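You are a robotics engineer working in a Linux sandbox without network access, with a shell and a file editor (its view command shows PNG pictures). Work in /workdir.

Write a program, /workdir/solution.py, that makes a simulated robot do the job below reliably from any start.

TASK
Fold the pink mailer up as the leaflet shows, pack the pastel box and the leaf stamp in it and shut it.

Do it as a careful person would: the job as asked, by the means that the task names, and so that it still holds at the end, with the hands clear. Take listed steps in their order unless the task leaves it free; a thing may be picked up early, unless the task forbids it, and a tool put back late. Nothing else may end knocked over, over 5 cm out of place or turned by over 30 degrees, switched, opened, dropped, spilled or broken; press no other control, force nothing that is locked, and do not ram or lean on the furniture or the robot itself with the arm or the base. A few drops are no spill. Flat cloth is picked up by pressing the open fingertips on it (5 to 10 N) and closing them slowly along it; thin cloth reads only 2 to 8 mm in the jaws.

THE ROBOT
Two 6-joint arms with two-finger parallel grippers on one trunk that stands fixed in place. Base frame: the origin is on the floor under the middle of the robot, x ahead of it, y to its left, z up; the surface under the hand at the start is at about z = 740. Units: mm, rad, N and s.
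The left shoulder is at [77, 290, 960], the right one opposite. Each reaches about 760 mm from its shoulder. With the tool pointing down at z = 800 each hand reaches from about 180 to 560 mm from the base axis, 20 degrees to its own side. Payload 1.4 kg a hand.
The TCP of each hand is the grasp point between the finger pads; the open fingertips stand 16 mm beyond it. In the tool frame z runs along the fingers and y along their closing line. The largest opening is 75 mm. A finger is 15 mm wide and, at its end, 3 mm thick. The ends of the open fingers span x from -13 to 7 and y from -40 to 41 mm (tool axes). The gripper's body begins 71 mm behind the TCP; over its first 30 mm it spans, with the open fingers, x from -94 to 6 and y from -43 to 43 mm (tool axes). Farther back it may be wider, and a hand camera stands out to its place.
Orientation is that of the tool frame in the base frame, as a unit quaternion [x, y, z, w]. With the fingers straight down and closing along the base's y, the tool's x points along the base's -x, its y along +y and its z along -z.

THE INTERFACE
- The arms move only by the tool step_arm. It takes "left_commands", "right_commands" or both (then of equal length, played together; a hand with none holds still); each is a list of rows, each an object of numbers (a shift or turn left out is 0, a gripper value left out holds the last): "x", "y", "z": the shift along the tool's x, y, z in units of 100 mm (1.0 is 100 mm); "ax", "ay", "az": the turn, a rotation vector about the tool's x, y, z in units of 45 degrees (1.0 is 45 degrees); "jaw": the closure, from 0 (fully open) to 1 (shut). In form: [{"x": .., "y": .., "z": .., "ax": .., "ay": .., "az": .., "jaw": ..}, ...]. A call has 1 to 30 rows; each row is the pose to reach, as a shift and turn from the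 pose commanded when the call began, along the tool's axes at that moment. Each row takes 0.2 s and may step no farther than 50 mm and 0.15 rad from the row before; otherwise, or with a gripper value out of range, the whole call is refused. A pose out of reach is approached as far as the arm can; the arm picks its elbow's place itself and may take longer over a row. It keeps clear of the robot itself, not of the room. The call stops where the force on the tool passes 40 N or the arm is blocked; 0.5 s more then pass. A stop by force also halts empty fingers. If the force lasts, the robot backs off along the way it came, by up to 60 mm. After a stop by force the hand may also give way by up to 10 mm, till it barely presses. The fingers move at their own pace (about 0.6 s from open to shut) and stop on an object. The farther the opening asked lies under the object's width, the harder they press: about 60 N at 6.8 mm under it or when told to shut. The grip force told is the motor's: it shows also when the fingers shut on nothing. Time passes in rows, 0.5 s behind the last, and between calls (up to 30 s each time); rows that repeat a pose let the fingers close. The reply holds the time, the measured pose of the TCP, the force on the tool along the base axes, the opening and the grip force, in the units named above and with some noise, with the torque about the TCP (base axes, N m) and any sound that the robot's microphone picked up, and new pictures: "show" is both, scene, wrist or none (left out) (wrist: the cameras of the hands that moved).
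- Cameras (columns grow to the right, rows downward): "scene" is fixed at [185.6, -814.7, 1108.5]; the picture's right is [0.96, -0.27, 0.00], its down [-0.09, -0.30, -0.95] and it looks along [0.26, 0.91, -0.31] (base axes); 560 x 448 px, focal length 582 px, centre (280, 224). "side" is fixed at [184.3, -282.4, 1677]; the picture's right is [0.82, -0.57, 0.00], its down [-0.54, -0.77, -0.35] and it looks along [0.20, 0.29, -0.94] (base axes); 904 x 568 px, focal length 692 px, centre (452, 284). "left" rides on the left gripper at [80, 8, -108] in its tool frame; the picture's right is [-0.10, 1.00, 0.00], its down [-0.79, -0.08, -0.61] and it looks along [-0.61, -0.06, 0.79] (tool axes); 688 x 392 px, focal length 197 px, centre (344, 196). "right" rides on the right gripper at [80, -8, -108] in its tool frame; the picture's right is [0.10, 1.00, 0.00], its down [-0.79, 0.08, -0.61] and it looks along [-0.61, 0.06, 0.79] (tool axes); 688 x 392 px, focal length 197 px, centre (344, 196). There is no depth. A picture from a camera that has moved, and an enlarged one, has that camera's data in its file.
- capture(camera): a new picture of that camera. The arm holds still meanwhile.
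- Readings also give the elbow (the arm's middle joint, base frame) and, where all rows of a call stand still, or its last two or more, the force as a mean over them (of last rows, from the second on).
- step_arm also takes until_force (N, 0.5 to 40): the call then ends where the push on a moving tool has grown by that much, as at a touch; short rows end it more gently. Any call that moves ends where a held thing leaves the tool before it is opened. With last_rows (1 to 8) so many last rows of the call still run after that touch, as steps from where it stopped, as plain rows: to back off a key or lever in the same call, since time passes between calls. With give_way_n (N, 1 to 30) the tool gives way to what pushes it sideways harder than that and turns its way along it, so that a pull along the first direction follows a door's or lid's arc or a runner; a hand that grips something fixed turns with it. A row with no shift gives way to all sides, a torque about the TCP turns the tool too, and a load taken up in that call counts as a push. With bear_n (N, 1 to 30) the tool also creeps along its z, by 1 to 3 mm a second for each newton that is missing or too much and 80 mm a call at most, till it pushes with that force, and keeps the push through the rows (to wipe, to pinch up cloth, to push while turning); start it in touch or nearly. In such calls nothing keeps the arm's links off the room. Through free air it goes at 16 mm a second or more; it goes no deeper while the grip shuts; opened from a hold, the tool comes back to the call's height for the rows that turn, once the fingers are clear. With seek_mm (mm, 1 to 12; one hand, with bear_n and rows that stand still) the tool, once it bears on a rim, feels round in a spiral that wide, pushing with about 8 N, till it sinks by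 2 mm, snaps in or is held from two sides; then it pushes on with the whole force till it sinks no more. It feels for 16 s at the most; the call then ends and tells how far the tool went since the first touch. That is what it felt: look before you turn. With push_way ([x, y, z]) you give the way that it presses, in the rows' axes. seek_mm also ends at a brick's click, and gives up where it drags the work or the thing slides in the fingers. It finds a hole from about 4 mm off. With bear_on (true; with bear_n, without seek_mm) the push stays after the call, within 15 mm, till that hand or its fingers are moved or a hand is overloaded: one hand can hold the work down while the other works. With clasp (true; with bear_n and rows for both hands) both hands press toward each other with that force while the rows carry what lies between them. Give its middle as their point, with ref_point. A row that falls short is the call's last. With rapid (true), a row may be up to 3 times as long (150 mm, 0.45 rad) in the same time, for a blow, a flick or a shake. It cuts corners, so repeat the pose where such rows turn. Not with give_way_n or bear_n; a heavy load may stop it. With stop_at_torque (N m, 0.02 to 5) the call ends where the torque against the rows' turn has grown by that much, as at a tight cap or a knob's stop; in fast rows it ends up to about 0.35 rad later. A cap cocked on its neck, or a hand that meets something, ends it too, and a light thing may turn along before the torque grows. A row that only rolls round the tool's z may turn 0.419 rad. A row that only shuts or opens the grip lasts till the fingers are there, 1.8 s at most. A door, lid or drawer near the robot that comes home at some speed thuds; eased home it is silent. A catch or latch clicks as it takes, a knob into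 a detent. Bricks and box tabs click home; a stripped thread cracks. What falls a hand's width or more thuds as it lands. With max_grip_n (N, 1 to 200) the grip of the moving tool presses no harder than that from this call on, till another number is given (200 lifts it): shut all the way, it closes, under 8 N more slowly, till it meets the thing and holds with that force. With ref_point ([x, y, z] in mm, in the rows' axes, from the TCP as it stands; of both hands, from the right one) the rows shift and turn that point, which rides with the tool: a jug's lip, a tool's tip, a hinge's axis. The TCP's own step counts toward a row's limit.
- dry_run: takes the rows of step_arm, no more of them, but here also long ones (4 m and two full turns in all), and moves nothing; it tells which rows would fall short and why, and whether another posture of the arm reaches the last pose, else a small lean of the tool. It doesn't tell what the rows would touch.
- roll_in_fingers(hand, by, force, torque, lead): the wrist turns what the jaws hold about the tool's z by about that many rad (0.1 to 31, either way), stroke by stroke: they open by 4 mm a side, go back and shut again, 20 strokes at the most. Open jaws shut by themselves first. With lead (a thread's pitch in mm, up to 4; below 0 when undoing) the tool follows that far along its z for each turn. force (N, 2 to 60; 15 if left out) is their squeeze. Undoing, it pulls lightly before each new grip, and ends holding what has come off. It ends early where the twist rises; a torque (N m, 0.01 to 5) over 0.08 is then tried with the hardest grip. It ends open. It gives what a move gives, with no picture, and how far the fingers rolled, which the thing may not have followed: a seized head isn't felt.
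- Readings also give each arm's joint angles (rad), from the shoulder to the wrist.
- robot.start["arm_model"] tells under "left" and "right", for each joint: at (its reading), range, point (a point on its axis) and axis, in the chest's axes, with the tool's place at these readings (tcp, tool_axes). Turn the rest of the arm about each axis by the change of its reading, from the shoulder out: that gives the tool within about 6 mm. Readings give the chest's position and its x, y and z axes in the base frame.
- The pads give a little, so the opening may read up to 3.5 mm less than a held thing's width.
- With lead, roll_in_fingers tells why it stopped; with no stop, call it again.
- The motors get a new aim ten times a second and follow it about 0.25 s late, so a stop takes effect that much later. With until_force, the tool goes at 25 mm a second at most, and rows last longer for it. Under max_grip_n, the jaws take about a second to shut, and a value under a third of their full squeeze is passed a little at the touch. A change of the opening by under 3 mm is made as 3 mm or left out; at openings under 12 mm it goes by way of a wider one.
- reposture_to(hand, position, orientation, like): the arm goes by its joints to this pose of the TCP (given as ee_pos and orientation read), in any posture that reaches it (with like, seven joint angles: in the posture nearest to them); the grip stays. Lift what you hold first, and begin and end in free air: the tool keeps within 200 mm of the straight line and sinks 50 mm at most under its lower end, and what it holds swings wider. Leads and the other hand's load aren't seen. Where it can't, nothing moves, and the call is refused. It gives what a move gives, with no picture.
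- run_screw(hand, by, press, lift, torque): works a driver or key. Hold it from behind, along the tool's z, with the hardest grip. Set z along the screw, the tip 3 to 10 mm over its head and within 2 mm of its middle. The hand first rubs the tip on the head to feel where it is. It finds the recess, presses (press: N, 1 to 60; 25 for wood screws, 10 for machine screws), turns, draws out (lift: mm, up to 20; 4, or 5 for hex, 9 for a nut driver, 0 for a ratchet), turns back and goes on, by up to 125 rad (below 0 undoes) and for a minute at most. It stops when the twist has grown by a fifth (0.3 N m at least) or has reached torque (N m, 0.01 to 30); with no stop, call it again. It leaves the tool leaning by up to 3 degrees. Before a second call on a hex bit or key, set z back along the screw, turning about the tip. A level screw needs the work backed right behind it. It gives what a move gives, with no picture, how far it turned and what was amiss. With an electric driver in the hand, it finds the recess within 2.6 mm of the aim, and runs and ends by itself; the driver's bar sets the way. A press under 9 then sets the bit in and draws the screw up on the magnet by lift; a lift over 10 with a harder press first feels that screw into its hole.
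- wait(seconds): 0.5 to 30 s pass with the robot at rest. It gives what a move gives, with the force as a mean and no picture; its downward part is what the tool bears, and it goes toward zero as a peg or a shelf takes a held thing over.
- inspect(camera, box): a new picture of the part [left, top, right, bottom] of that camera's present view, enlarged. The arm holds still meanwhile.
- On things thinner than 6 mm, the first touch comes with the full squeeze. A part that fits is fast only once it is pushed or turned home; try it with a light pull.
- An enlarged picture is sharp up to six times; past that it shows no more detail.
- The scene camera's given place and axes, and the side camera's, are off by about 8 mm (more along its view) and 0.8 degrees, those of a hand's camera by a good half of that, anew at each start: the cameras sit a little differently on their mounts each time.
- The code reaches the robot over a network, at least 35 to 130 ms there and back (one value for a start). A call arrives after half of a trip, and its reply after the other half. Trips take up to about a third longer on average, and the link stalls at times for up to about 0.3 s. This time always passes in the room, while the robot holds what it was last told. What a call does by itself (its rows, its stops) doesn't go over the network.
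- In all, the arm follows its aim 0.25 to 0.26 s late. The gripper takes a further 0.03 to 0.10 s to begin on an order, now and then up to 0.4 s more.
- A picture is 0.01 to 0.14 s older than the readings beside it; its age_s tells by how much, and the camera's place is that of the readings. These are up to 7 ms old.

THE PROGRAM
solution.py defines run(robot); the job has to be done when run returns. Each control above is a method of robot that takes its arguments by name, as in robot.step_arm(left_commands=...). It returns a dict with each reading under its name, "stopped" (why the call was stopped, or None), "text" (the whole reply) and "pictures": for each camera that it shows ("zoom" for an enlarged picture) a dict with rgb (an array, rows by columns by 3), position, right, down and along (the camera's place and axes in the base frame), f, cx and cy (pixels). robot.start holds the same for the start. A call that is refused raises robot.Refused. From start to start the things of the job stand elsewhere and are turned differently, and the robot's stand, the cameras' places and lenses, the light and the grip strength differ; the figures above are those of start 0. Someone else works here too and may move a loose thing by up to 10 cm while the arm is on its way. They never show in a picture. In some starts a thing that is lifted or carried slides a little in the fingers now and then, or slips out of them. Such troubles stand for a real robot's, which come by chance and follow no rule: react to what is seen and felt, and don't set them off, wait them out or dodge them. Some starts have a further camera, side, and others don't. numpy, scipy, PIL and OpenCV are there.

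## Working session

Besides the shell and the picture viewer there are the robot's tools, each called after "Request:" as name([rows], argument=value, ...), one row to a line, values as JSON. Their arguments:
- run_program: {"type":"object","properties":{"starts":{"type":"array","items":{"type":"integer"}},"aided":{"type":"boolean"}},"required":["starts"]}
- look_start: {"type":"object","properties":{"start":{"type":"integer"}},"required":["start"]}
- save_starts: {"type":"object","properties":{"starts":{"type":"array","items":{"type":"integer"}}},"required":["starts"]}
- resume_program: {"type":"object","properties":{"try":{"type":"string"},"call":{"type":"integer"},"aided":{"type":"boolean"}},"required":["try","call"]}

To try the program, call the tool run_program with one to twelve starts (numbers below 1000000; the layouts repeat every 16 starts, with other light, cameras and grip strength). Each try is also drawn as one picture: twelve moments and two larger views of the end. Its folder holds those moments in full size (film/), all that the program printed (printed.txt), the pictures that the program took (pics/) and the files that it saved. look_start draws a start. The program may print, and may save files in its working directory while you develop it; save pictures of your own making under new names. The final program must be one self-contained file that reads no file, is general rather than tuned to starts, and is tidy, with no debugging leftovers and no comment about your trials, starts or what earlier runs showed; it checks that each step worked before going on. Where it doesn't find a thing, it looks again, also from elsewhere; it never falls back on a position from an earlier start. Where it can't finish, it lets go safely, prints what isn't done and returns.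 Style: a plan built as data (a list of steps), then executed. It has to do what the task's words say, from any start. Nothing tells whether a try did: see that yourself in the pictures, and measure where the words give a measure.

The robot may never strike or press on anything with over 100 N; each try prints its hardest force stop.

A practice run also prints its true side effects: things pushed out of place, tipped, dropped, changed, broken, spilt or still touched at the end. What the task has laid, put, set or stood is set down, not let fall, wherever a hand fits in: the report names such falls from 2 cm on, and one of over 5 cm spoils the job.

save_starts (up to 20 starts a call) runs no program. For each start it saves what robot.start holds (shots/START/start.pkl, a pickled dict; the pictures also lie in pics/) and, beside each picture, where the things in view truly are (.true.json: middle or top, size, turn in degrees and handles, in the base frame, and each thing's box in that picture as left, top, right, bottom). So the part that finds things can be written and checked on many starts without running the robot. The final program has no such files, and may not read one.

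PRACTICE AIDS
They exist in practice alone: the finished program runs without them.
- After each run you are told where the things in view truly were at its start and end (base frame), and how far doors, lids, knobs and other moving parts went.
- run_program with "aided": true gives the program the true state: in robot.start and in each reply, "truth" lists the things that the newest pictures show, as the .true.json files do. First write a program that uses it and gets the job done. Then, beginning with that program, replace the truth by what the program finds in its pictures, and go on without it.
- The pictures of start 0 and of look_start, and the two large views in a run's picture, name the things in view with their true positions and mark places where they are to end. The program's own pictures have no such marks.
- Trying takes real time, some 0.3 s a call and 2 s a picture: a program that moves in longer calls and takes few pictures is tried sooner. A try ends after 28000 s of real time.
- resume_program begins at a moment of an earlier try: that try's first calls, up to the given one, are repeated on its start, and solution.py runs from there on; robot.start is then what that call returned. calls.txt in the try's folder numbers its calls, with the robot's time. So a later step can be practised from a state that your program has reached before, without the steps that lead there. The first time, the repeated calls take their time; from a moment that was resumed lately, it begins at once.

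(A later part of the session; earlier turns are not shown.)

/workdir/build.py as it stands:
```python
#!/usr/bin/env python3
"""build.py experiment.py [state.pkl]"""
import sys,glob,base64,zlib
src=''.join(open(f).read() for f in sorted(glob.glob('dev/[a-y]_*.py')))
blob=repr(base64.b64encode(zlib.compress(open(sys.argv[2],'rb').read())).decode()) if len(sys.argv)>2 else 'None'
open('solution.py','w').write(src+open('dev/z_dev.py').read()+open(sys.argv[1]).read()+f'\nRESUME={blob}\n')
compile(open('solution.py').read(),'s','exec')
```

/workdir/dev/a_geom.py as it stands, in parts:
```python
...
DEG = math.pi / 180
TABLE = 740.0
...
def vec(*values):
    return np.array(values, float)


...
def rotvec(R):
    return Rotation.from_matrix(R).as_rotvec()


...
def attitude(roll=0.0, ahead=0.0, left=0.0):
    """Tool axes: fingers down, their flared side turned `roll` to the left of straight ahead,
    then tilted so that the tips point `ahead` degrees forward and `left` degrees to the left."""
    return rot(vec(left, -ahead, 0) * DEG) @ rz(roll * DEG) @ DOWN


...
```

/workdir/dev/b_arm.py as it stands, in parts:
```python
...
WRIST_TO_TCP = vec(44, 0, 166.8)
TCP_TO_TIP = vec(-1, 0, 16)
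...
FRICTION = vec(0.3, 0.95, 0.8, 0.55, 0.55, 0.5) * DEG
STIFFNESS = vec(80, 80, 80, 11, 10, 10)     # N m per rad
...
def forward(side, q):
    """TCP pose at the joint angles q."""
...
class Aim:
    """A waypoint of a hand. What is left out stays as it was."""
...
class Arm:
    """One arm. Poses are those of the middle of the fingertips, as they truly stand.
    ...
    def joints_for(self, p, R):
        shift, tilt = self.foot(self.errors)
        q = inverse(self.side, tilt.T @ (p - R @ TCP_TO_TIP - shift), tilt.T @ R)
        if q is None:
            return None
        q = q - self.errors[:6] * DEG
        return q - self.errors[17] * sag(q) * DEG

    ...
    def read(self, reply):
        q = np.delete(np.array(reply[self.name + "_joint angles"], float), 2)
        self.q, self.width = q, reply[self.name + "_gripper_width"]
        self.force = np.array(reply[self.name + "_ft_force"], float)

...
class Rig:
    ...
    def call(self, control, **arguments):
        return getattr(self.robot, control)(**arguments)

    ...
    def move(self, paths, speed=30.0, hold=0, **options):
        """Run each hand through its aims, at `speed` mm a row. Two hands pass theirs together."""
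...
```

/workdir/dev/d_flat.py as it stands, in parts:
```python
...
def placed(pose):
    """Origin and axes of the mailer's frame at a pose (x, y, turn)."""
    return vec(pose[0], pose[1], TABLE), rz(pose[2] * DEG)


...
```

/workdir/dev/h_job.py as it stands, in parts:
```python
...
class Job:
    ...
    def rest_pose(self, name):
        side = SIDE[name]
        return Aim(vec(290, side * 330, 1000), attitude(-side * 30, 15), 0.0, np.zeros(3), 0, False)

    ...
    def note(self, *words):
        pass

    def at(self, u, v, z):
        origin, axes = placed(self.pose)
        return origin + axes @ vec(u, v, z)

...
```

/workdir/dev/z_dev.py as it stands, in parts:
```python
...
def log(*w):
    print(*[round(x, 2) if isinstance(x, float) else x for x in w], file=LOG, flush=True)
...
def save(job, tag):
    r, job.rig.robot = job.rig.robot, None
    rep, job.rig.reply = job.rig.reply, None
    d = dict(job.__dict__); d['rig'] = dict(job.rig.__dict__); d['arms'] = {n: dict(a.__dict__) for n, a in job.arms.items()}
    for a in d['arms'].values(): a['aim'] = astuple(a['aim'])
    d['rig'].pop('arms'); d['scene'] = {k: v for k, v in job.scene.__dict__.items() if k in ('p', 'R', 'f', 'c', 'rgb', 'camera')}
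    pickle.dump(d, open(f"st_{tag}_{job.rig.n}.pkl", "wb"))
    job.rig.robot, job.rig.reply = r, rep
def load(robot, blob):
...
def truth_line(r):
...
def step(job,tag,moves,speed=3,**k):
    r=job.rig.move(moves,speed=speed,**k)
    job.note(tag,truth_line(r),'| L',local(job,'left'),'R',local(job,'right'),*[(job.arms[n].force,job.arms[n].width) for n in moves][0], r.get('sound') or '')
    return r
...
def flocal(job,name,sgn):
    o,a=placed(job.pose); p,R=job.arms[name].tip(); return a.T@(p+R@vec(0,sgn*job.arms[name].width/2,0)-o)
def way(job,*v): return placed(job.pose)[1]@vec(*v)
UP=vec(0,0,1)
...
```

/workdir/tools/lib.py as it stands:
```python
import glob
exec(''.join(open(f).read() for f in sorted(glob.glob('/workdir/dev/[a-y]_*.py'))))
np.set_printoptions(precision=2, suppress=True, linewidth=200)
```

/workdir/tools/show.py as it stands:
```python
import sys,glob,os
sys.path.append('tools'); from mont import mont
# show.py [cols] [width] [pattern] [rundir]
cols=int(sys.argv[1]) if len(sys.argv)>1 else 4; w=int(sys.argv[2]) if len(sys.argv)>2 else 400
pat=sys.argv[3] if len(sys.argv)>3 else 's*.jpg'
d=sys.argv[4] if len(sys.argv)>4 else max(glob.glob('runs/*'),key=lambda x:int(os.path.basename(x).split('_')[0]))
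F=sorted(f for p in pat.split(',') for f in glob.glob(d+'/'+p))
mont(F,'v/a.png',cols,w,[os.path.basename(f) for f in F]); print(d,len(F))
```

Request:
resume_program(try="009_start3", call=53, aided=false)

```text
start 3: the program ran to its end; ended at 128 s after 29 calls; force stops 0; side effects: none; picture: runs/025_start3/film.png
truly, at the start (base frame, mm): pink mailer middle [375.0, -65.0, 741.0], turned -95.0 degrees; pastel box middle [371.0, 290.0, 749.0], turned -29.0 degrees; pink mailer inside top [379.0, -66.0, 743.0], turned -95.0 degrees; leaf stamp middle [412.0, -328.0, 749.0], turned -77.0 degrees; pink mailer right wall top middle [363.0, -218.0, 741.0], turned to -0.0 degrees (shut 90.0, open 0.0); pink mailer right outer wall middle [365.0, -184.0, 741.0], turned to -0.0 degrees (shut 90.0, open 0.0); pink mailer right inner wall middle [360.0, -251.0, 741.0], turned to -0.0 degrees (shut 90.0, open 0.0); pink mailer right front ear middle [286.0, -166.0, 741.0], turned to -0.0 degrees (shut 90.0, open 0.0); pink mailer left front ear middle [303.0, 48.0, 741.0], turned to -0.0 degrees (shut 90.0, open 0.0); pink mailer left inner wall middle [389.0, 120.0, 741.0], turned to -0.0 degrees (shut 90.0, open 0.0); pink mailer left wall top middle [387.0, 87.0, 741.0], turned to -0.0 degrees (shut 90.0, open 0.0); pink mailer left outer wall middle [384.0, 53.0, 741.0], turned to -0.0 degrees (shut 90.0, open 0.0); pink mailer right back ear middle [447.0, -179.0, 741.0], turned to 0.0 degrees (shut 90.0, open 0.0); pink mailer front wall middle [293.0, -59.0, 741.0], turned to 0.0 degrees (shut 90.0, open 0.0); pink mailer left back ear middle [463.0, 35.0, 741.0], turned to 0.0 degrees (shut 90.0, open 0.0); pink mailer back wall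 middle [457.0, -72.0, 741.0], turned to -0.0 degrees (shut 90.0, open 0.0)
truly, at the end (base frame, mm): pink mailer middle [375.0, -65.0, 741.0], turned -95.0 degrees; pastel box middle [371.0, 290.0, 749.0], turned -29.0 degrees; pink mailer inside top [379.0, -66.0, 743.0], turned -95.0 degrees; leaf stamp middle [412.0, -328.0, 749.0], turned -77.0 degrees; pink mailer left inner wall middle [389.0, 120.0, 742.0], turned to -0.0 degrees (shut 90.0, open 0.0); pink mailer left wall top middle [387.0, 87.0, 742.0], turned to -0.0 degrees (shut 90.0, open 0.0); pink mailer left back ear middle [463.0, 35.0, 742.0], turned to 0.0 degrees (shut 90.0, open 0.0); pink mailer left outer wall middle [384.0, 53.0, 742.0], turned to 0.0 degrees (shut 90.0, open 0.0); pink mailer left lid wing middle [544.0, 21.0, 742.0], turned to 0.0 degrees (shut 90.0, open 0.0); pink mailer left front ear middle [303.0, 48.0, 742.0], turned to 0.0 degrees (shut 90.0, open 0.0); pink mailer back wall middle [457.0, -72.0, 742.0], turned to 0.0 degrees (shut 90.0, open 0.0); pink mailer lid middle [537.0, -78.0, 742.0], turned to -0.0 degrees (shut 90.0, open 0.0); pink mailer front wall middle [293.0, -59.0, 742.0], turned to 0.0 degrees (shut 90.0, open 0.0); pink mailer tuck flap middle [613.0, -84.0, 741.0], turned to -0.0 degrees (shut 90.0, open 0.0); pink mailer right back ear middle [447.0, -179.0, 742.0], turned to 0.0 degrees (shut 90.0, open 0.0); pink mailer right lid wing middle [529.0, -177.0, 742.0], turned to 0.0 degrees (shut 90.0, open 0.0)
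truly, parts that move: pink mailer right wall top turns from 90 (shut) to 0 (open) degrees: -0 at the start, -0 to -0 on the way, -0 at the end; pink mailer right outer wall turns from 90 (shut) to 0 (open) degrees: -0 at the start, -0 to -0 on the way, 0 at the end; pink mailer right inner wall turns from 90 (shut) to 0 (open) degrees: -0 at the start, -0 to -0 on the way, -0 at the end; pink mailer right front ear turns from 90 (shut) to 0 (open) degrees: -0 at the start, -0 to -0 on the way, 0 at the end; pink mailer left front ear turns from 90 (shut) to 0 (open) degrees: -0 at the start, -0 to -0 on the way, 0 at the end; pink mailer left inner wall turns from 90 (shut) to 0 (open) degrees: -0 at the start, -0 to -0 on the way, -0 at the end; pink mailer left wall top turns from 90 (shut) to 0 (open) degrees: -0 at the start, -0 to -0 on the way, -0 at the end; pink mailer left outer wall turns from 90 (shut) to 0 (open) degrees: -0 at the start, -0 to -0 on the way, 0 at the end
```

```bash
cd /workdir; cut -c1-220 runs/025_start3/log.txt; python3 tools/show.py 5 330
```

```text
runs/025_start3 14
```

View /workdir/v/a.png

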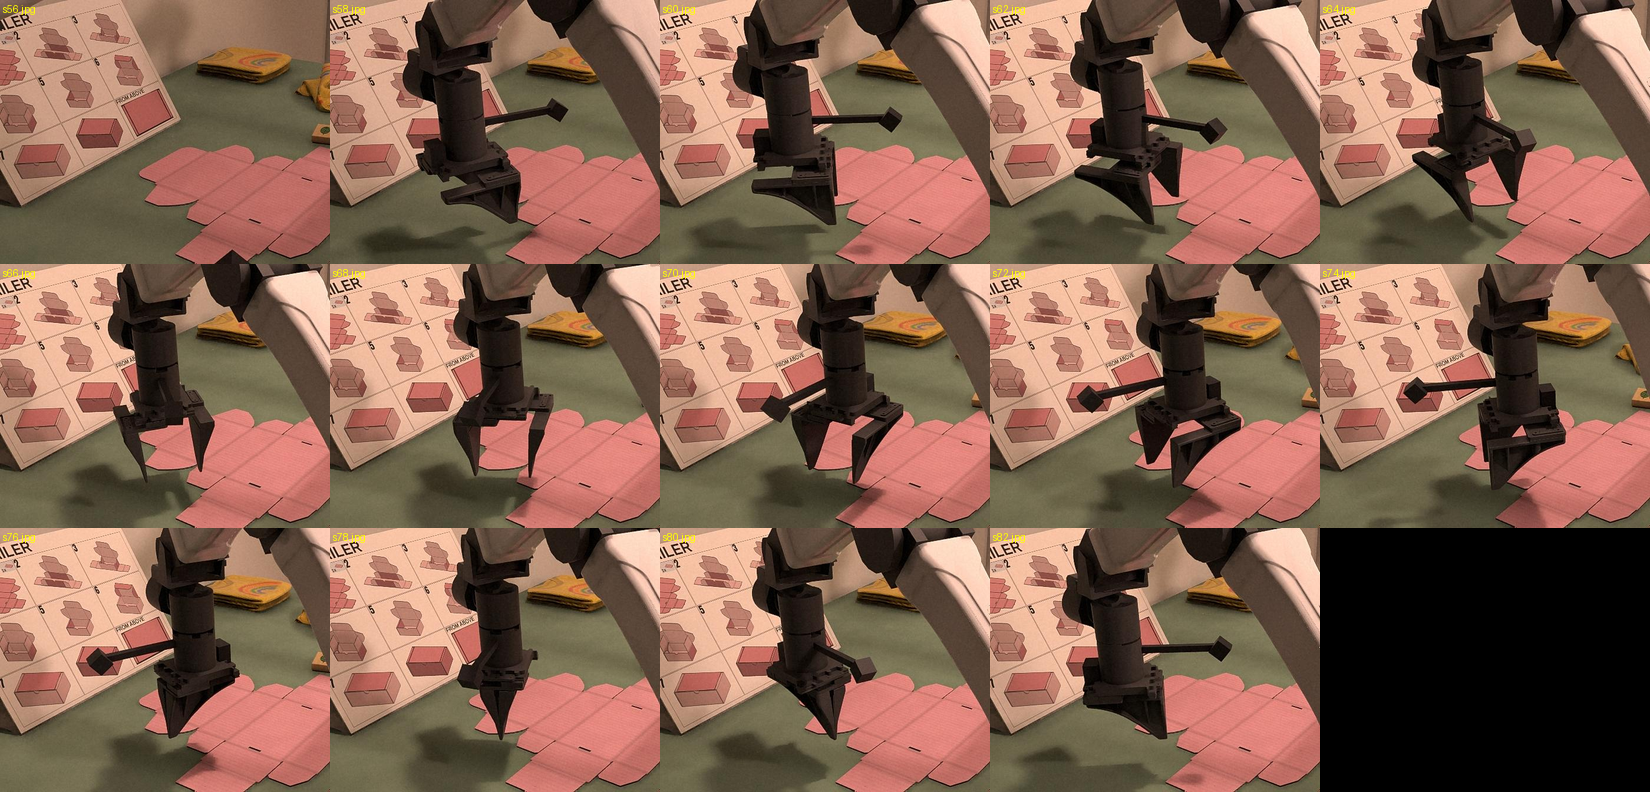

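```bash
cd /workdir; cat > tools/carve.py <<'EOF'
exec(open('tools/lib.py').read())
import pickle
from PIL import Image, ImageDraw
D=pickle.load(open('runs/025_start3/carve.pkl','rb'))
bg=cv2.GaussianBlur(D[0]['rgb'].astype(np.float32),(0,0),1)
print(bg.shape,D[0]['f'])
xs,ys,zs=np.arange(-130,120,1.5),np.arange(-75,75,1.5),np.arange(-260,10,1.5)
G=np.stack(np.meshgrid(xs,ys,zs,indexing='ij'),-1).astype(np.float32)
def carve(S):
    occ=np.ones(G.shape[:3],bool)
    for d in S:
        im=cv2.GaussianBlur(d['rgb'].astype(np.float32),(0,0),1)
        free=(np.abs(np.log(im+8)-np.log(bg+8)).max(-1)<0.2)|(im.max(-1)>95)|((im[...,1]>1.03*im[...,0])&(im[...,1]>1.25*im[...,2])&(im[...,1]>25))
        free=cv2.medianBlur(free.astype(np.uint8),3)
        p,R=d['tip']; Y=(G@R.T+p-d['p'])@d['R']; xy=np.round(d['c']+d['f']*Y[...,:2]/Y[...,2:]).astype(int)
        ok=(xy[...,0]>=0)&(xy[...,0]<free.shape[1])&(xy[...,1]>=0)&(xy[...,1]<free.shape[0])
        occ&=~(ok&(free[xy[...,1].clip(0,free.shape[0]-1),xy[...,0].clip(0,free.shape[1]-1)]>0))
    return occ
out=[]
for S in (D[1:10],D[10:]):
    occ=carve(S)
    for z in (0,3,6,9,15,21,30,39,45,51,57,63,72,81,90,99,108,120,135,150,180,210):
        k=np.argmin(abs(zs+z)); i,j=np.nonzero(occ[:,:,k])
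        if len(i): 
            pos=ys[j]>0
            print(z,'x',xs[i].min(),xs[i].max(),'y',ys[j].min(),ys[j].max(),'inner',ys[j][pos].min() if pos.any() else None)
    for a,h in ((occ.any(1).T,xs),(occ.any(0).T,ys)):
        im=Image.fromarray((255-a*160).astype(np.uint8)).resize((a.shape[1]*4,a.shape[0]*4),0).convert('RGB'); dr=ImageDraw.Draw(im)
        for t in range(-260,130,20):
            X=(t-h[0])/1.5*4; Z=(t-zs[0])/1.5*4
            dr.line([(X,0),(X,999)],fill=(255,150,150)); dr.line([(0,Z),(999,Z)],fill=(255,150,150)); dr.text((X,0),str(t),fill=(0,0,255)); dr.text((0,Z),str(t),fill=(0,0,255))
        out.append(im)
W=sum(i.width for i in out[:2]+out[3:]); M=Image.new('RGB',(W,out[0].height)); x=0
for i in out[:2]+out[3:]: M.paste(i,(x,0)); x+=i.width
M.save('v/a.png')
EOF
python3 tools/carve.py | head -23
```

```text
(448, 560, 3) 989.5
3 x -7.0 5.0 y -39.0 43.5 inner 37.5
6 x -10.0 5.0 y -39.0 43.5 inner 36.0
9 x -13.0 5.0 y -40.5 42.0 inner 37.5
15 x -19.0 5.0 y -42.0 43.5 inner 37.5
21 x -23.5 5.0 y -43.5 45.0 inner 37.5
30 x -32.5 5.0 y -45.0 49.5 inner 37.5
39 x -40.0 6.5 y -49.5 52.5 inner 37.5
45 x -82.0 5.0 y -52.5 57.0 inner 21.0
51 x -86.5 6.5 y -54.0 58.5 inner 13.5
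57 x -89.5 8.0 y -55.5 60.0 inner 7.5
63 x -91.0 8.0 y -58.5 61.5 inner 15.0
72 x -95.5 8.0 y -61.5 61.5 inner 1.5
81 x -94.0 8.0 y -63.0 64.5 inner 1.5
90 x -95.5 9.5 y -58.5 58.5 inner 1.5
99 x -94.0 3.5 y -54.0 43.5 inner 1.5
108 x -94.0 -4.0 y -48.0 33.0 inner 1.5
120 x -91.0 44.0 y -33.0 28.5 inner 1.5
135 x -71.5 98.0 y -27.0 28.5 inner 1.5
150 x -70.0 86.0 y -27.0 28.5 inner 1.5
180 x -80.5 -17.5 y -27.0 36.0 inner 1.5
210 x -92.5 -23.5 y -13.5 58.5 inner 1.5
0 x -1.0 2.0 y 0.0 1.5 inner 1.5
```

View /workdir/v/a.png

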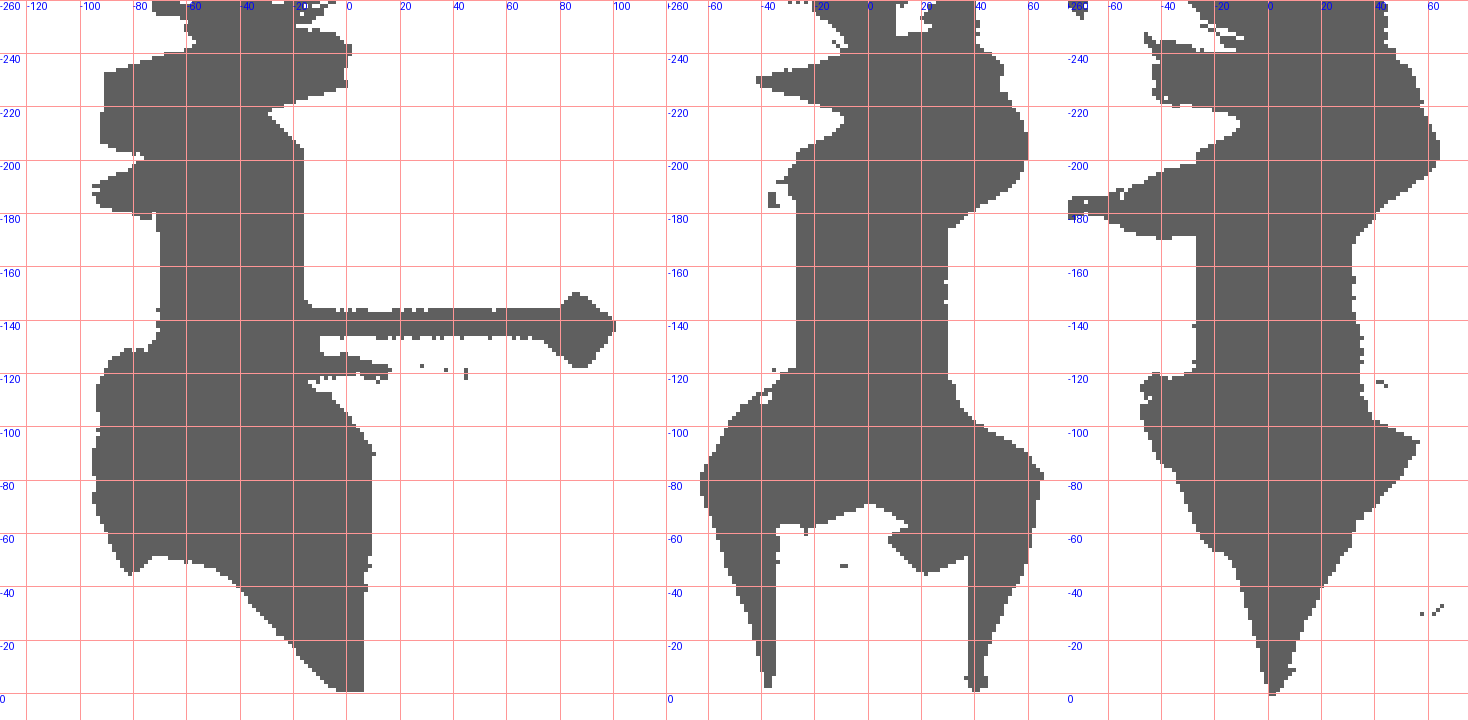

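```bash
cd /workdir
cat > ex/16.py <<'EOF'
def experiment(job):
    g=job.rig; at=job.at; T=job.turned; W=lambda *v: way(job,*v); h='right'; v=-65
    job.pose=job.pose+vec(-2,1,0)
    g.move({'left':[Aim(push=np.zeros(3)),Aim(at(0,75,30),T(-90,0,-30),66),Aim(at(0,75,10))],h:Aim(at(-125,v,50),T(90,30,10),60,finger=1)})
    step(job,'hold',{'left':[Aim(at(0,75,5)),Aim(push=W(0,0,-15))]},speed=6)
    def edge(a,tilt,over,F=3.5):
        c,s=math.cos(a*DEG),math.sin(a*DEG); R=T(90,tilt,10)
        p=at(-51.6-61*c-1.5*s,v,1.5+61*s-1.5*c)+R[:,2]*over
        p[2]=max(p[2],TABLE+2)
        return Aim(p,R,push=W(s,0,c)*F)
    step(job,'low',{h:Aim(at(-122,v,2))},speed=10)
    step(job,'in',{h:[edge(10,30,10,0)]},speed=4)
    step(job,'a30',{h:[edge(20,30,14,2),edge(30,30,15)]},speed=4)
    step(job,'a60',{h:[edge(45,25,15),edge(60,20,15)]},speed=4); job.note(flocal(job,h,1))
    step(job,'back',{h:[edge(40,25,15,0),edge(15,30,12,0)]},speed=8)
    step(job,'a90',{h:[edge(45,25,15),edge(60,20,15),edge(75,10,18),edge(90,0,20)]},speed=6); job.note(flocal(job,h,1))
    step(job,'back',{h:[edge(60,20,15,0),edge(30,30,15,0)]},speed=8)
    step(job,'a110',{h:[edge(45,25,15),edge(60,20,15),edge(75,10,18),edge(90,0,20),edge(115,0,20)]},speed=6); job.note(flocal(job,h,1))
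    step(job,'back',{h:[edge(90,0,20,0),edge(60,20,15,0),edge(40,30,15,0)]},speed=8)
    r=g.call('wait',seconds=20); job.note('wait',truth_line(r))
    step(job,'a110',{h:[edge(45,25,15),edge(60,20,15),edge(75,10,18),edge(90,0,20),edge(115,0,20)]},speed=6); job.note(flocal(job,h,1))
    r=g.call('wait',seconds=10); job.note('wait',truth_line(r))
    step(job,'back',{h:[edge(90,0,20,0),edge(60,20,15,0),edge(40,30,15,0)]},speed=8)
    save(job,'up')
EOF
./build.py ex/16.py runs/023_start3/st_pre_67.pkl; python3 tools/dry.py
```

```text
dry ok 82
```

Request:
resume_program(try="023_start3", call=67, aided=true)

```text
start 3: the program ran to its end; ended at 123 s after 3 calls; force stops 1, the hardest at 40 N; side effects: none; picture: runs/026_start3/film.png
truly, at the start (base frame, mm): pink mailer middle [375.0, -65.0, 741.0], turned -95.0 degrees; pastel box middle [371.0, 290.0, 749.0], turned -29.0 degrees; pink mailer inside top [379.0, -66.0, 743.0], turned -95.0 degrees; leaf stamp middle [412.0, -328.0, 749.0], turned -77.0 degrees; pink mailer right wall top middle [363.0, -218.0, 741.0], turned to -0.0 degrees (shut 90.0, open 0.0); pink mailer right outer wall middle [365.0, -184.0, 741.0], turned to -0.0 degrees (shut 90.0, open 0.0); pink mailer right inner wall middle [360.0, -251.0, 741.0], turned to -0.0 degrees (shut 90.0, open 0.0); pink mailer right front ear middle [286.0, -166.0, 741.0], turned to -0.0 degrees (shut 90.0, open 0.0); pink mailer left front ear middle [303.0, 48.0, 741.0], turned to -0.0 degrees (shut 90.0, open 0.0); pink mailer left inner wall middle [389.0, 120.0, 741.0], turned to -0.0 degrees (shut 90.0, open 0.0); pink mailer left wall top middle [387.0, 87.0, 741.0], turned to -0.0 degrees (shut 90.0, open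 0.0); pink mailer left outer wall middle [384.0, 53.0, 741.0], turned to -0.0 degrees (shut 90.0, open 0.0); pink mailer right back ear middle [447.0, -179.0, 741.0], turned to 0.0 degrees (shut 90.0, open 0.0); pink mailer front wall middle [293.0, -59.0, 741.0], turned to 0.0 degrees (shut 90.0, open 0.0); pink mailer left back ear middle [463.0, 35.0, 741.0], turned to 0.0 degrees (shut 90.0, open 0.0); pink mailer back wall middle [457.0, -72.0, 741.0], turned to -0.0 degrees (shut 90.0, open 0.0)
truly, at the end (base frame, mm): pink mailer middle [373.0, -65.0, 742.0], turned -95.0 degrees; pastel box middle [371.0, 290.0, 749.0], turned -29.0 degrees; pink mailer inside top [377.0, -66.0, 743.0], turned -95.0 degrees; leaf stamp middle [412.0, -328.0, 749.0], turned -77.0 degrees; pink mailer left outer wall middle [382.0, 53.0, 742.0], turned to 0.2 degrees (shut 90.0, open 0.0); pink mailer right front ear middle [285.0, -166.0, 747.0], turned to 0.1 degrees (shut 90.0, open 0.0); pink mailer left wall top middle [385.0, 87.0, 742.0], turned to 0.0 degrees (shut 90.0, open 0.0); pink mailer front wall middle [292.0, -59.0, 747.0], turned to 10.1 degrees (shut 90.0, open 0.0); pink mailer left back ear middle [462.0, 35.0, 742.0], turned to 0.0 degrees (shut 90.0, open 0.0); pink mailer left front ear middle [302.0, 48.0, 747.0], turned to -0.0 degrees (shut 90.0, open 0.0); pink mailer left inner wall middle [388.0, 120.0, 742.0], turned to 0.0 degrees (shut 90.0, open 0.0); pink mailer back wall middle [455.0, -72.0, 741.0], turned to 0.0 degrees (shut 90.0, open 0.0); pink mailer right outer wall middle [364.0, -184.0, 742.0], turned to 0.1 degrees (shut 90.0, open 0.0); pink mailer right wall top middle [361.0, -218.0, 742.0], turned to -0.0 degrees (shut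 90.0, open 0.0); pink mailer right inner wall middle [358.0, -251.0, 742.0], turned to -0.0 degrees (shut 90.0, open 0.0); pink mailer left lid wing middle [543.0, 21.0, 742.0], turned to 0.0 degrees (shut 90.0, open 0.0)
truly, parts that move: pink mailer right wall top turns from 90 (shut) to 0 (open) degrees: -0 at the start, -0 to -0 on the way, -0 at the end; pink mailer right outer wall turns from 90 (shut) to 0 (open) degrees: -0 at the start, -0 to 0.1 on the way, 0.1 at the end; pink mailer right inner wall turns from 90 (shut) to 0 (open) degrees: -0 at the start, -0 to -0 on the way, -0 at the end; pink mailer right front ear turns from 90 (shut) to 0 (open) degrees: -0 at the start, -0 to 0.1 on the way, 0.1 at the end; pink mailer left front ear turns from 90 (shut) to 0 (open) degrees: -0 at the start, -0 to -0 on the way, -0 at the end; pink mailer left inner wall turns from 90 (shut) to 0 (open) degrees: -0 at the start, -0 to -0 on the way, 0 at the end; pink mailer left wall top turns from 90 (shut) to 0 (open) degrees: -0 at the start, -0 to -0 on the way, 0 at the end; pink mailer left outer wall turns from 90 (shut) to 0 (open) degrees: -0 at the start, -0 to 0.3 on the way, 0.2 at the end
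n, r in rows.items()}, **options)
           ~~~~~~~~~^^^^^^^^^^^^^^^^^^^^^^^^^^^^^^^^^^^^^^^^^^^^^^^^^^^^^^^^^^^^
  File "solution.py", line 314, in play
    raise Trouble(reply["stopped"] or "a pose is out of reach")
<run_path>.Trouble: stopped in row 5 (right hand): the force on the tool passed its limit at 40 N (the readings are from after the stop); the commanded pose is now the measured one
```

```bash
cd /workdir; cut -c1-220 runs/026_start3/log.txt
```

```text
[69] hold M373,-65,741 -4 t0 F=10.1 | L [-2.9 76.1  4.4] R [-99.  -66.1  66.2] [-3.6  1.6 18.9] 65.9 
[70] TEXT stops so far: 1, the hardest at 40 N / stopped in row 5 (right hand): the force on the tool passed its limit at 40 N (the readings are from after the stop); the commanded pose is now the measured one
Traceback (most recent call last):
  File "solution.py", line 743, in run
    try: experiment(job)
         ~~~~~~~~~~^^^^^
  File "solution.py", line 786, in experiment
    step(job,'low',{h:Aim(at(-122,v,2))},speed=10)
    ~~~~^^^^^^^^^^^^^^^^^^^^^^^^^^^^^^^^^^^^^^^^^^
  File "solution.py", line 746, in step
    r=job.rig.move(moves,speed=speed,**k)
  File "solution.py", line 287, in move
    return self.play({n: r + r[-1:] * hold for n, r in rows.items()}, **options)
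           ~~~~~~~~~^^^^^^^^^^^^^^^^^^^^^^^^^^^^^^^^^^^^^^^^^^^^^^^^^^^^^^^^^^^^
  File "solution.py", line 314, in play
    raise Trouble(reply["stopped"] or "a pose is out of reach")
<run_path>.Trouble: stopped in row 5 (right hand): the force on the tool passed its limit at 40 N (the readings are from after the stop); the commanded pose is now the measured one
```

```bash
cd /workdir; ls runs/026_start3/film; python3 tools/show.py 3 560 'film/0[3-9]*.png'
```

```text
00_85s.png
01_93s.png
02_93s.png
03_99s.png
04_99s.png
05_105s.png
06_105s.png
07_111s.png
08_111s.png
09_117s.png
10_117s.png
11_123s.png
runs/026_start3 7
```

View /workdir/runs/026_start3/film.png

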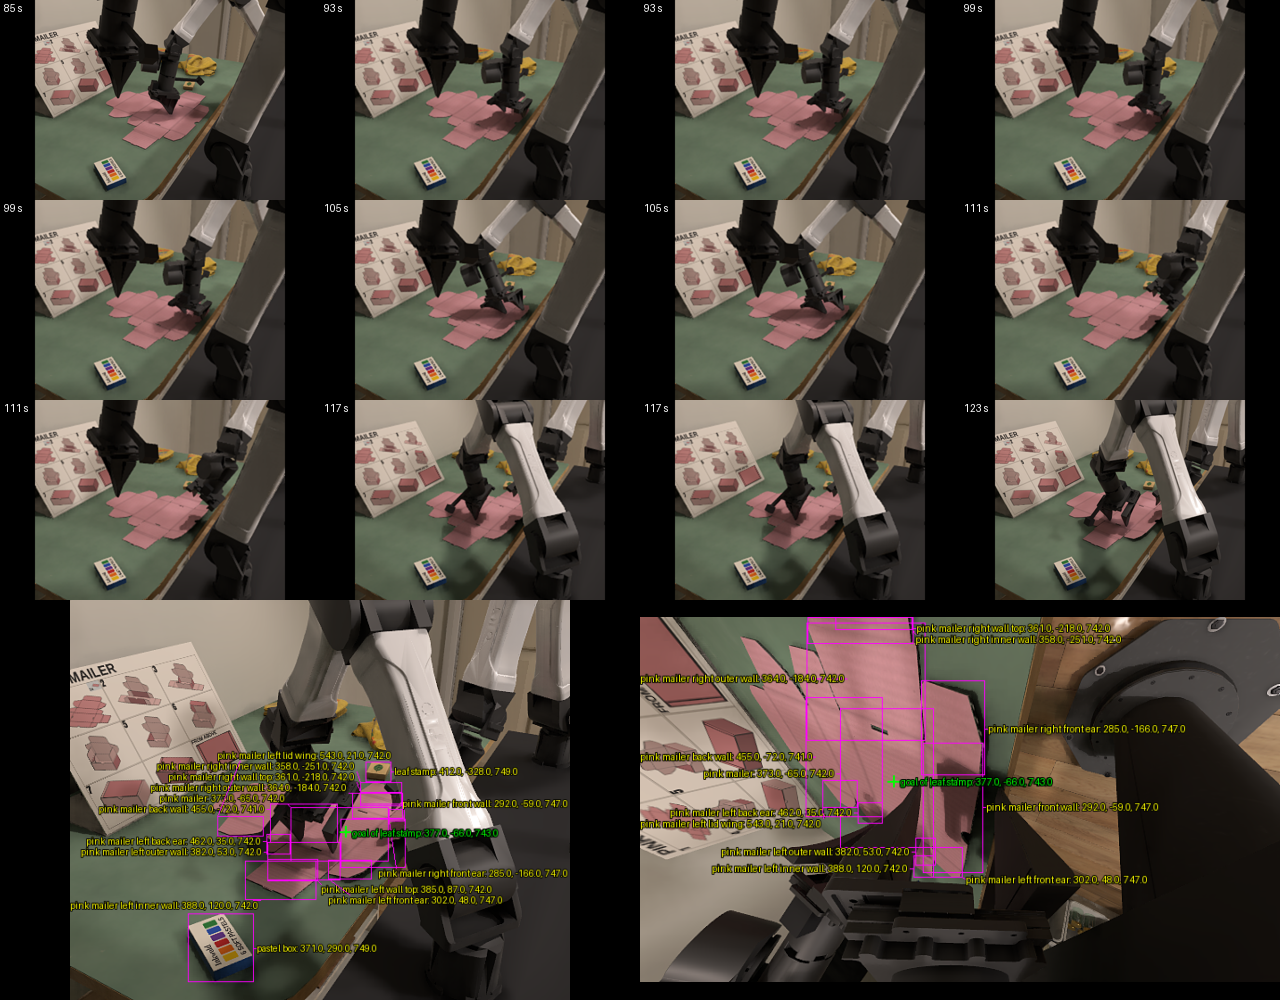

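```bash
cd /workdir; cat > /tmp/a.py <<'EOF'
exec(open('tools/lib.py').read())
import pickle
d=pickle.load(open('runs/023_start3/st_pre_67.pkl','rb'))
a=Arm('right'); a.errors=d['arms']['right']['errors']; print(a.errors, d['pose'])
o,A=placed(d['pose'])
for v,l in ((-40,0),(-65,10)):
  for z in (50,10,2):
    R=A@attitude(90,30,l); p=o+A@vec(-122,v,z)-R[:,1]*30
    q=a.joints_for(p,R); 
    def f(q): 
        p,R=forward(-1,q); return p,R
    J=np.array([np.r_[(f(q+1e-4*e)[0]-f(q)[0])/0.1, rotvec(f(q+1e-4*e)[1]@f(q)[1].T)/1e-4] for e in np.eye(6)]).T
    fr=FRICTION*STIFFNESS
    print(p,q,np.abs(np.linalg.inv(J.T))[:3]@fr, 'wrist',p-R@TCP_TO_TIP-R@WRIST_TO_TCP)
EOF
python3 /tmp/a.py; tail -3 runs/026_start3/calls.txt | cut -c1-300
```

```text
[ 0.04 -0.78  1.35 -1.09 -0.39  2.8  -0.45 -1.46 -1.32 -0.22 -0.6   1.78 -1.1   3.35 -0.29  0.51 -0.3   0.33] [372.77 -63.25  -4.47]
[273.93 -95.64 805.  ] [ 1.11  0.28  2.29  0.36  2.05 -0.48] [4.81 9.49 5.88] wrist [186.16 -45.64 963.31]
[273.93 -95.64 765.  ] [ 1.11  0.42  2.33  0.18  2.05 -0.48] [4.63 9.01 5.85] wrist [186.16 -45.64 923.31]
[273.93 -95.64 757.  ] [ 1.11  0.45  2.34  0.15  2.05 -0.48] [4.58 8.88 5.82] wrist [186.16 -45.64 915.31]
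[ 271.88 -121.89  804.92] [ 1.02  0.07  2.57  0.1   1.94 -0.59] [6.14 9.46 7.45] wrist [ 180.26 -102.64  967.71]
[ 271.88 -121.89  764.92] [ 1.02  0.25  2.62 -0.13  1.95 -0.59] [5.78 8.72 7.79] wrist [ 180.26 -102.64  927.71]
[ 271.88 -121.89  756.92] [ 1.02  0.29  2.62 -0.17  1.95 -0.59] [5.68 8.52 7.78] wrist [ 180.26 -102.64  919.71]
68 119.3 s step_arm
69 120.9 s step_arm
70 122.8 s step_arm
```

```bash
cd /workdir; sed -i 's/T(90,30,10)/T(90,15,10)/; s/R=T(90,tilt,10)/R=T(90,min(tilt,15),10)/; s/push=W(s,0,c)\*F/push=(W(s,0,c)+W(c,0,-s)*max(0,1.2-a\/50))*F/' ex/16.py; ./build.py ex/16.py runs/023_start3/st_pre_67.pkl; python3 tools/dry.py
```

```text
dry ok 82
```

Request:
resume_program(try="023_start3", call=67, aided=true)

```text
start 3: the program ran to its end; ended at 180 s after 15 calls; force stops 0; side effects: swap box is still touched; picture: runs/027_start3/film.png
truly, at the start (base frame, mm): pink mailer middle [375.0, -65.0, 741.0], turned -95.0 degrees; pastel box middle [371.0, 290.0, 749.0], turned -29.0 degrees; pink mailer inside top [379.0, -66.0, 743.0], turned -95.0 degrees; leaf stamp middle [412.0, -328.0, 749.0], turned -77.0 degrees; pink mailer right wall top middle [363.0, -218.0, 741.0], turned to -0.0 degrees (shut 90.0, open 0.0); pink mailer right outer wall middle [365.0, -184.0, 741.0], turned to -0.0 degrees (shut 90.0, open 0.0); pink mailer right inner wall middle [360.0, -251.0, 741.0], turned to -0.0 degrees (shut 90.0, open 0.0); pink mailer right front ear middle [286.0, -166.0, 741.0], turned to -0.0 degrees (shut 90.0, open 0.0); pink mailer left front ear middle [303.0, 48.0, 741.0], turned to -0.0 degrees (shut 90.0, open 0.0); pink mailer left inner wall middle [389.0, 120.0, 741.0], turned to -0.0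 degrees (shut 90.0, open 0.0); pink mailer left wall top middle [387.0, 87.0, 741.0], turned to -0.0 degrees (shut 90.0, open 0.0); pink mailer left outer wall middle [384.0, 53.0, 741.0], turned to -0.0 degrees (shut 90.0, open 0.0); pink mailer right back ear middle [447.0, -179.0, 741.0], turned to 0.0 degrees (shut 90.0, open 0.0); pink mailer front wall middle [293.0, -59.0, 741.0], turned to 0.0 degrees (shut 90.0, open 0.0); pink mailer left back ear middle [463.0, 35.0, 741.0], turned to 0.0 degrees (shut 90.0, open 0.0); pink mailer back wall middle [457.0, -72.0, 741.0], turned to -0.0 degrees (shut 90.0, open 0.0)
truly, at the end (base frame, mm): pink mailer middle [381.0, -68.0, 741.0], turned -90.0 degrees; pastel box middle [371.0, 290.0, 749.0], turned -29.0 degrees; pink mailer inside top [385.0, -68.0, 743.0], turned -90.0 degrees; leaf stamp middle [412.0, -328.0, 749.0], turned -77.0 degrees; pink mailer left outer wall middle [382.0, 51.0, 742.0], turned to 0.6 degrees (shut 90.0, open 0.0); pink mailer right front ear middle [300.0, -175.0, 748.0], turned to 0.0 degrees (shut 90.0, open 0.0); pink mailer left wall top middle [382.0, 85.0, 742.0], turned to 0.0 degrees (shut 90.0, open 0.0); pink mailer front wall middle [300.0, -67.0, 748.0], turned to 12.5 degrees (shut 90.0, open 0.0); pink mailer left back ear middle [462.0, 39.0, 742.0], turned to 1.1 degrees (shut 90.0, open 0.0); pink mailer left front ear middle [302.0, 40.0, 748.0], turned to 1.3 degrees (shut 90.0, open 0.0); pink mailer left inner wall middle [382.0, 118.0, 742.0], turned to 0.0 degrees (shut 90.0, open 0.0); pink mailer right outer wall middle [380.0, -187.0, 742.0], turned to 0.1 degrees (shut 90.0, open 0.0); pink mailer back wall middle [463.0, -69.0, 741.0], turned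 to 0.0 degrees (shut 90.0, open 0.0); pink mailer right wall top middle [380.0, -221.0, 742.0], turned to -0.1 degrees (shut 90.0, open 0.0); pink mailer right inner wall middle [379.0, -254.0, 742.0], turned to -0.1 degrees (shut 90.0, open 0.0); pink mailer left lid wing middle [544.0, 30.0, 742.0], turned to 1.3 degrees (shut 90.0, open 0.0)
truly, parts that move: pink mailer right wall top turns from 90 (shut) to 0 (open) degrees: -0 at the start, -0.1 to -0 on the way, -0.1 at the end; pink mailer right outer wall turns from 90 (shut) to 0 (open) degrees: -0 at the start, -0 to 0.2 on the way, 0.1 at the end; pink mailer right inner wall turns from 90 (shut) to 0 (open) degrees: -0 at the start, -0.1 to -0 on the way, -0.1 at the end; pink mailer right front ear turns from 90 (shut) to 0 (open) degrees: -0 at the start, -0 to 0.1 on the way, 0 at the end; pink mailer left front ear turns from 90 (shut) to 0 (open) degrees: -0 at the start, -0 to 1.6 on the way, 1.3 at the end; pink mailer left inner wall turns from 90 (shut) to 0 (open) degrees: -0 at the start, -0 to -0 on the way, 0 at the end; pink mailer left wall top turns from 90 (shut) to 0 (open) degrees: -0 at the start, -0 to -0 on the way, 0 at the end; pink mailer left outer wall turns from 90 (shut) to 0 (open) degrees: -0 at the start, -0 to 4.6 on the way, 0.6 at the end
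```

```bash
cd /workdir; cut -c1-220 runs/027_start3/log.txt
```

```text
[69] hold M373,-64,741 -5 t0 F=10.1 | L [-2.7 75.9  4. ] R [-95.1 -64.9  58.6] [-2.   1.  17.3] 66.2 
[70] low M373,-64,741 -5 t0 F=10.1 | L [-2.2 76.6  4.1] R [-93.3 -66.7   9.6] [-0.6 -0.4  4.1] 60.2 
[71] in M373,-64,741 -5 t0 F=10.1 | L [-2.2 76.6  4.1] R [-87.7 -68.5   8.1] [-4.1 -1.5  4. ] 60.2 
[72] a30 M374,-65,742 -4 t0 F=22.7 | L [-1.9 76.4  4.1] R [-74.  -66.1  24.4] [-3.1  2.  -5.3] 60.5 
[73] a60 M380,-67,748 0 t4 B=0.5 F=32.0 lbe=4.3 lfe=1.6 lo=4.6 lw=2.8 | L [-0.7 75.4  4.5] R [-59.9 -71.3  43.1] [-6.2 -2.4 -3.7] 60.2 
[73] [-89.1 -71.   36.2]
[74] back M381,-68,741 0 t0 F=12.3 lbe=1.1 lfe=1.4 lo=0.6 lw=1.3 | L [-0.5 74.9  4.7] R [-79.4 -64.6  10.6] [0.9 0.2 0.7] 60.2 
[75] a90 M381,-68,741 0 t0 F=12.5 lbe=1.1 lfe=1.3 lo=0.6 | L [-0.5 74.9  4.7] R [  2.4 -55.9  49. ] [-3.9 -1.8  0.3] 60.2 
[75] [-27.6 -55.9  46.1]
[76] back M381,-68,741 0 t0 F=12.5 lbe=1.1 lfe=1.3 lo=0.6 lw=1.3 | L [-0.5 74.9  4.7] R [-73.3 -63.7  22.7] [ 1.2 -1.8  2. ] 60.2 
[77] a110 M381,-68,741 0 t0 F=12.5 lbe=1.1 lfe=1.3 lo=0.6 | L [-0.5 74.9  4.7] R [ 25.6 -58.   41. ] [-3.7 -0.4 -0.2] 60.2 
[77] [ -4.4 -58.1  38.5]
[78] back M381,-68,741 0 t0 F=12.5 lbe=1.1 lfe=1.3 lo=0.6 lw=1.3 | L [-0.6 74.7  4.7] R [-67.2 -64.8  31.8] [-0.1 -1.6 -0.1] 60.2 
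[79] wait M381,-68,741 0 t0 F=12.5 lbe=1.1 lfe=1.3 lo=0.6 lw=1.3
[80] a110 M381,-68,741 0 t0 F=12.5 lbe=1.1 lfe=1.3 lo=0.6 | L [-0.3 75.6  3.9] R [ 26.4 -57.5  41.4] [-4.1 -1.   0.2] 60.2 
[80] [ -3.6 -57.7  38.8]
[81] wait M381,-68,741 0 t0 F=12.5 lbe=1.1 lfe=1.3 lo=0.6
[82] back M381,-68,741 0 t0 F=12.5 lbe=1.1 lfe=1.3 lo=0.6 lw=1.3 | L [-0.5 75.3  4. ] R [-66.8 -63.9  31.6] [ 2.1 -0.6  2.1] 60.2 
```

```bash
cd /workdir; cat > ex/17.py <<'EOF'
def experiment(job):
    g=job.rig; at=job.at; T=job.turned; W=lambda *v: way(job,*v); h='right'; v=-40; arm=job.arms[h]
    job.pose=job.pose+vec(-2,1,0)
    g.move({'left':[Aim(push=np.zeros(3)),Aim(at(20,80,80)),job.rest_pose('left')]})
    pin=at(-46,v,3)
    g.move({h:[Aim(at(-46,v,70),T(90,0,0),75,finger=-1),Aim(pin+UP*6)]})
    for k in range(4):
        step(job,'down',{h:[Aim(pin,T(90,3,0)),Aim(push=-UP*20)]},speed=6)
        step(job,'shut',{h:Aim(gap=66 if k==0 else 58,shut=True)},hold=6,max_grip_n=10); job.note(flocal(job,h,-1))
        step(job,'lean',{h:Aim(pin,T(90,-15,0),arm.width)},speed=6); job.note(flocal(job,h,-1))
        if arm.width>10: step(job,'lean',{h:Aim(pin,T(90,-35,0),arm.width)},speed=6); job.note(flocal(job,h,-1))
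        w=arm.width
        step(job,'open',{h:[Aim(gap=min(75,w+25),shut=False),Aim(push=np.zeros(3)),Aim(pin+UP*4+W(3,0,0),T(90,0,0),75)]},speed=8,max_grip_n=200)
        if w<10: break
    r=g.call('wait',seconds=10); job.note('wait',truth_line(r))
    save(job,'up')
EOF
./build.py ex/17.py runs/023_start3/st_pre_67.pkl; python3 tools/dry.py
```

```text
dry ok 90
```

Request:
resume_program(try="023_start3", call=67, aided=true)

```text
start 3: the program ran to its end; ended at 138 s after 9 calls; force stops 1, the hardest at 40 N; side effects: none; picture: runs/028_start3/film.png
truly, at the start (base frame, mm): pink mailer middle [375.0, -65.0, 741.0], turned -95.0 degrees; pastel box middle [371.0, 290.0, 749.0], turned -29.0 degrees; pink mailer inside top [379.0, -66.0, 743.0], turned -95.0 degrees; leaf stamp middle [412.0, -328.0, 749.0], turned -77.0 degrees; pink mailer right wall top middle [363.0, -218.0, 741.0], turned to -0.0 degrees (shut 90.0, open 0.0); pink mailer right outer wall middle [365.0, -184.0, 741.0], turned to -0.0 degrees (shut 90.0, open 0.0); pink mailer right inner wall middle [360.0, -251.0, 741.0], turned to -0.0 degrees (shut 90.0, open 0.0); pink mailer right front ear middle [286.0, -166.0, 741.0], turned to -0.0 degrees (shut 90.0, open 0.0); pink mailer left front ear middle [303.0, 48.0, 741.0], turned to -0.0 degrees (shut 90.0, open 0.0); pink mailer left inner wall middle [389.0, 120.0, 741.0], turned to -0.0 degrees (shut 90.0, open 0.0); pink mailer left wall top middle [387.0, 87.0, 741.0], turned to -0.0 degrees (shut 90.0, open 0.0); pink mailer left outer wall middle [384.0, 53.0, 741.0], turned to -0.0 degrees (shut 90.0, open 0.0); pink mailer right back ear middle [447.0, -179.0, 741.0], turned to 0.0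 degrees (shut 90.0, open 0.0); pink mailer front wall middle [293.0, -59.0, 741.0], turned to 0.0 degrees (shut 90.0, open 0.0); pink mailer left back ear middle [463.0, 35.0, 741.0], turned to 0.0 degrees (shut 90.0, open 0.0); pink mailer back wall middle [457.0, -72.0, 741.0], turned to -0.0 degrees (shut 90.0, open 0.0)
truly, at the end (base frame, mm): pink mailer middle [375.0, -64.0, 742.0], turned -95.0 degrees; pastel box middle [371.0, 290.0, 749.0], turned -29.0 degrees; pink mailer inside top [379.0, -65.0, 743.0], turned -95.0 degrees; leaf stamp middle [412.0, -328.0, 749.0], turned -77.0 degrees; pink mailer front wall middle [295.0, -58.0, 751.0], turned to 17.7 degrees (shut 90.0, open 0.0); pink mailer right front ear middle [288.0, -165.0, 750.0], turned to 0.1 degrees (shut 90.0, open 0.0); pink mailer right outer wall middle [366.0, -183.0, 742.0], turned to 0.5 degrees (shut 90.0, open 0.0); pink mailer right wall top middle [363.0, -217.0, 742.0], turned to -0.0 degrees (shut 90.0, open 0.0); pink mailer left front ear middle [305.0, 49.0, 750.0], turned to 0.0 degrees (shut 90.0, open 0.0); pink mailer right inner wall middle [361.0, -250.0, 742.0], turned to -0.0 degrees (shut 90.0, open 0.0); pink mailer back wall middle [457.0, -71.0, 742.0], turned to -0.0 degrees (shut 90.0, open 0.0); pink mailer right back ear middle [447.0, -178.0, 742.0], turned to 0.1 degrees (shut 90.0, open 0.0); pink mailer left outer wall middle [385.0, 54.0, 742.0], turned to 0.3 degrees (shut 90.0, open 0.0); pink mailer left wall top middle [387.0, 88.0, 742.0], turned to -0.0 degrees (shut 90.0, open 0.0); pink mailer left back ear middle [464.0, 36.0, 742.0], turned to 0.0 degrees (shut 90.0, open 0.0); pink mailer left inner wall middle [390.0, 121.0, 742.0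], turned to -0.0 degrees (shut 90.0, open 0.0)
truly, parts that move: pink mailer right wall top turns from 90 (shut) to 0 (open) degrees: -0 at the start, -0 to -0 on the way, -0 at the end; pink mailer right outer wall turns from 90 (shut) to 0 (open) degrees: -0 at the start, -0 to 0.5 on the way, 0.5 at the end; pink mailer right inner wall turns from 90 (shut) to 0 (open) degrees: -0 at the start, -0 to -0 on the way, -0 at the end; pink mailer right front ear turns from 90 (shut) to 0 (open) degrees: -0 at the start, -0 to 0.1 on the way, 0.1 at the end; pink mailer left front ear turns from 90 (shut) to 0 (open) degrees: -0 at the start, -0 to -0 on the way, 0 at the end; pink mailer left inner wall turns from 90 (shut) to 0 (open) degrees: -0 at the start, -0 to -0 on the way, -0 at the end; pink mailer left wall top turns from 90 (shut) to 0 (open) degrees: -0 at the start, -0 to -0 on the way, -0 at the end; pink mailer left outer wall turns from 90 (shut) to 0 (open) degrees: -0 at the start, -0 to 0.3 on the way, 0.3 at the end
n, r in rows.items()}, **options)
           ~~~~~~~~~^^^^^^^^^^^^^^^^^^^^^^^^^^^^^^^^^^^^^^^^^^^^^^^^^^^^^^^^^^^^
  File "solution.py", line 314, in play
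    raise Trouble(reply["stopped"] or "a pose is out of reach")
<run_path>.Trouble: stopped in row 3 (right hand): the force on the tool passed its limit at 40 N (the readings are from after the stop); the commanded pose is now the measured one
```

```bash
cd /workdir; cut -c1-220 runs/028_start3/log.txt | sed 's/| L \[[^]]*\]//'
```

```text
[70] down M373,-64,741 -5 t0 F=10.0  R [-87.2 -42.1  -0.8] [ 4.1 -0.9 22.5] 74.6 
[71] shut M371,-64,741 -5 t0 F=10.1  R [-83.5 -41.2  -0.5] [-1.8  0.2 19.5] 63.7 
[71] [-51.7 -41.2   0.4]
[72] lean M372,-64,741 -5 t0 F=29.6  R [-80.8 -41.2   9.5] [-3.2 -1.  19.6] 62.4 
[72] [-50.8 -41.1   1. ]
[73] lean M374,-64,741 -5 t0 F=46.0  R [-75.3 -41.   18.2] [-6.6 -1.6 19.8] 56.3 
[73] [-52.4 -40.9   1.8]
[74] open M376,-64,742 -4 t0 F=17.7  R [-80.3 -39.6   6.4] [ 4.5  3.5 -1.6] 74.9 
[75] down M376,-64,742 -4 t0 F=17.7  R [-86.8 -41.   -0.6] [ 5.   0.9 19. ] 74.2 
[76] TEXT stops so far: 1, the hardest at 40 N / stopped in row 3 (right hand): the force on the tool passed its limit at 40 N (the readings are from after the stop); the commanded pose is now the measured one
Traceback (most recent call last):
  File "solution.py", line 743, in run
    try: experiment(job)
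         ~~~~~~~~~~^^^^^
  File "solution.py", line 784, in experiment
    step(job,'shut',{h:Aim(gap=66 if k==0 else 58,shut=True)},hold=6,max_grip_n=10); job.note(flocal(job,h,-1))
    ~~~~^^^^^^^^^^^^^^^^^^^^^^^^^^^^^^^^^^^^^^^^^^^^^^^^^^^^^^^^^^^^^^^^^^^^^^^^^^^
  File "solution.py", line 746, in step
    r=job.rig.move(moves,speed=speed,**k)
  File "solution.py", line 287, in move
    return self.play({n: r + r[-1:] * hold for n, r in rows.items()}, **options)
           ~~~~~~~~~^^^^^^^^^^^^^^^^^^^^^^^^^^^^^^^^^^^^^^^^^^^^^^^^^^^^^^^^^^^^
  File "solution.py", line 314, in play
    raise Trouble(reply["stopped"] or "a pose is out of reach")
<run_path>.Trouble: stopped in row 3 (right hand): the force on the tool passed its limit at 40 N (the readings are from after the stop); the commanded pose is now the measured one
```

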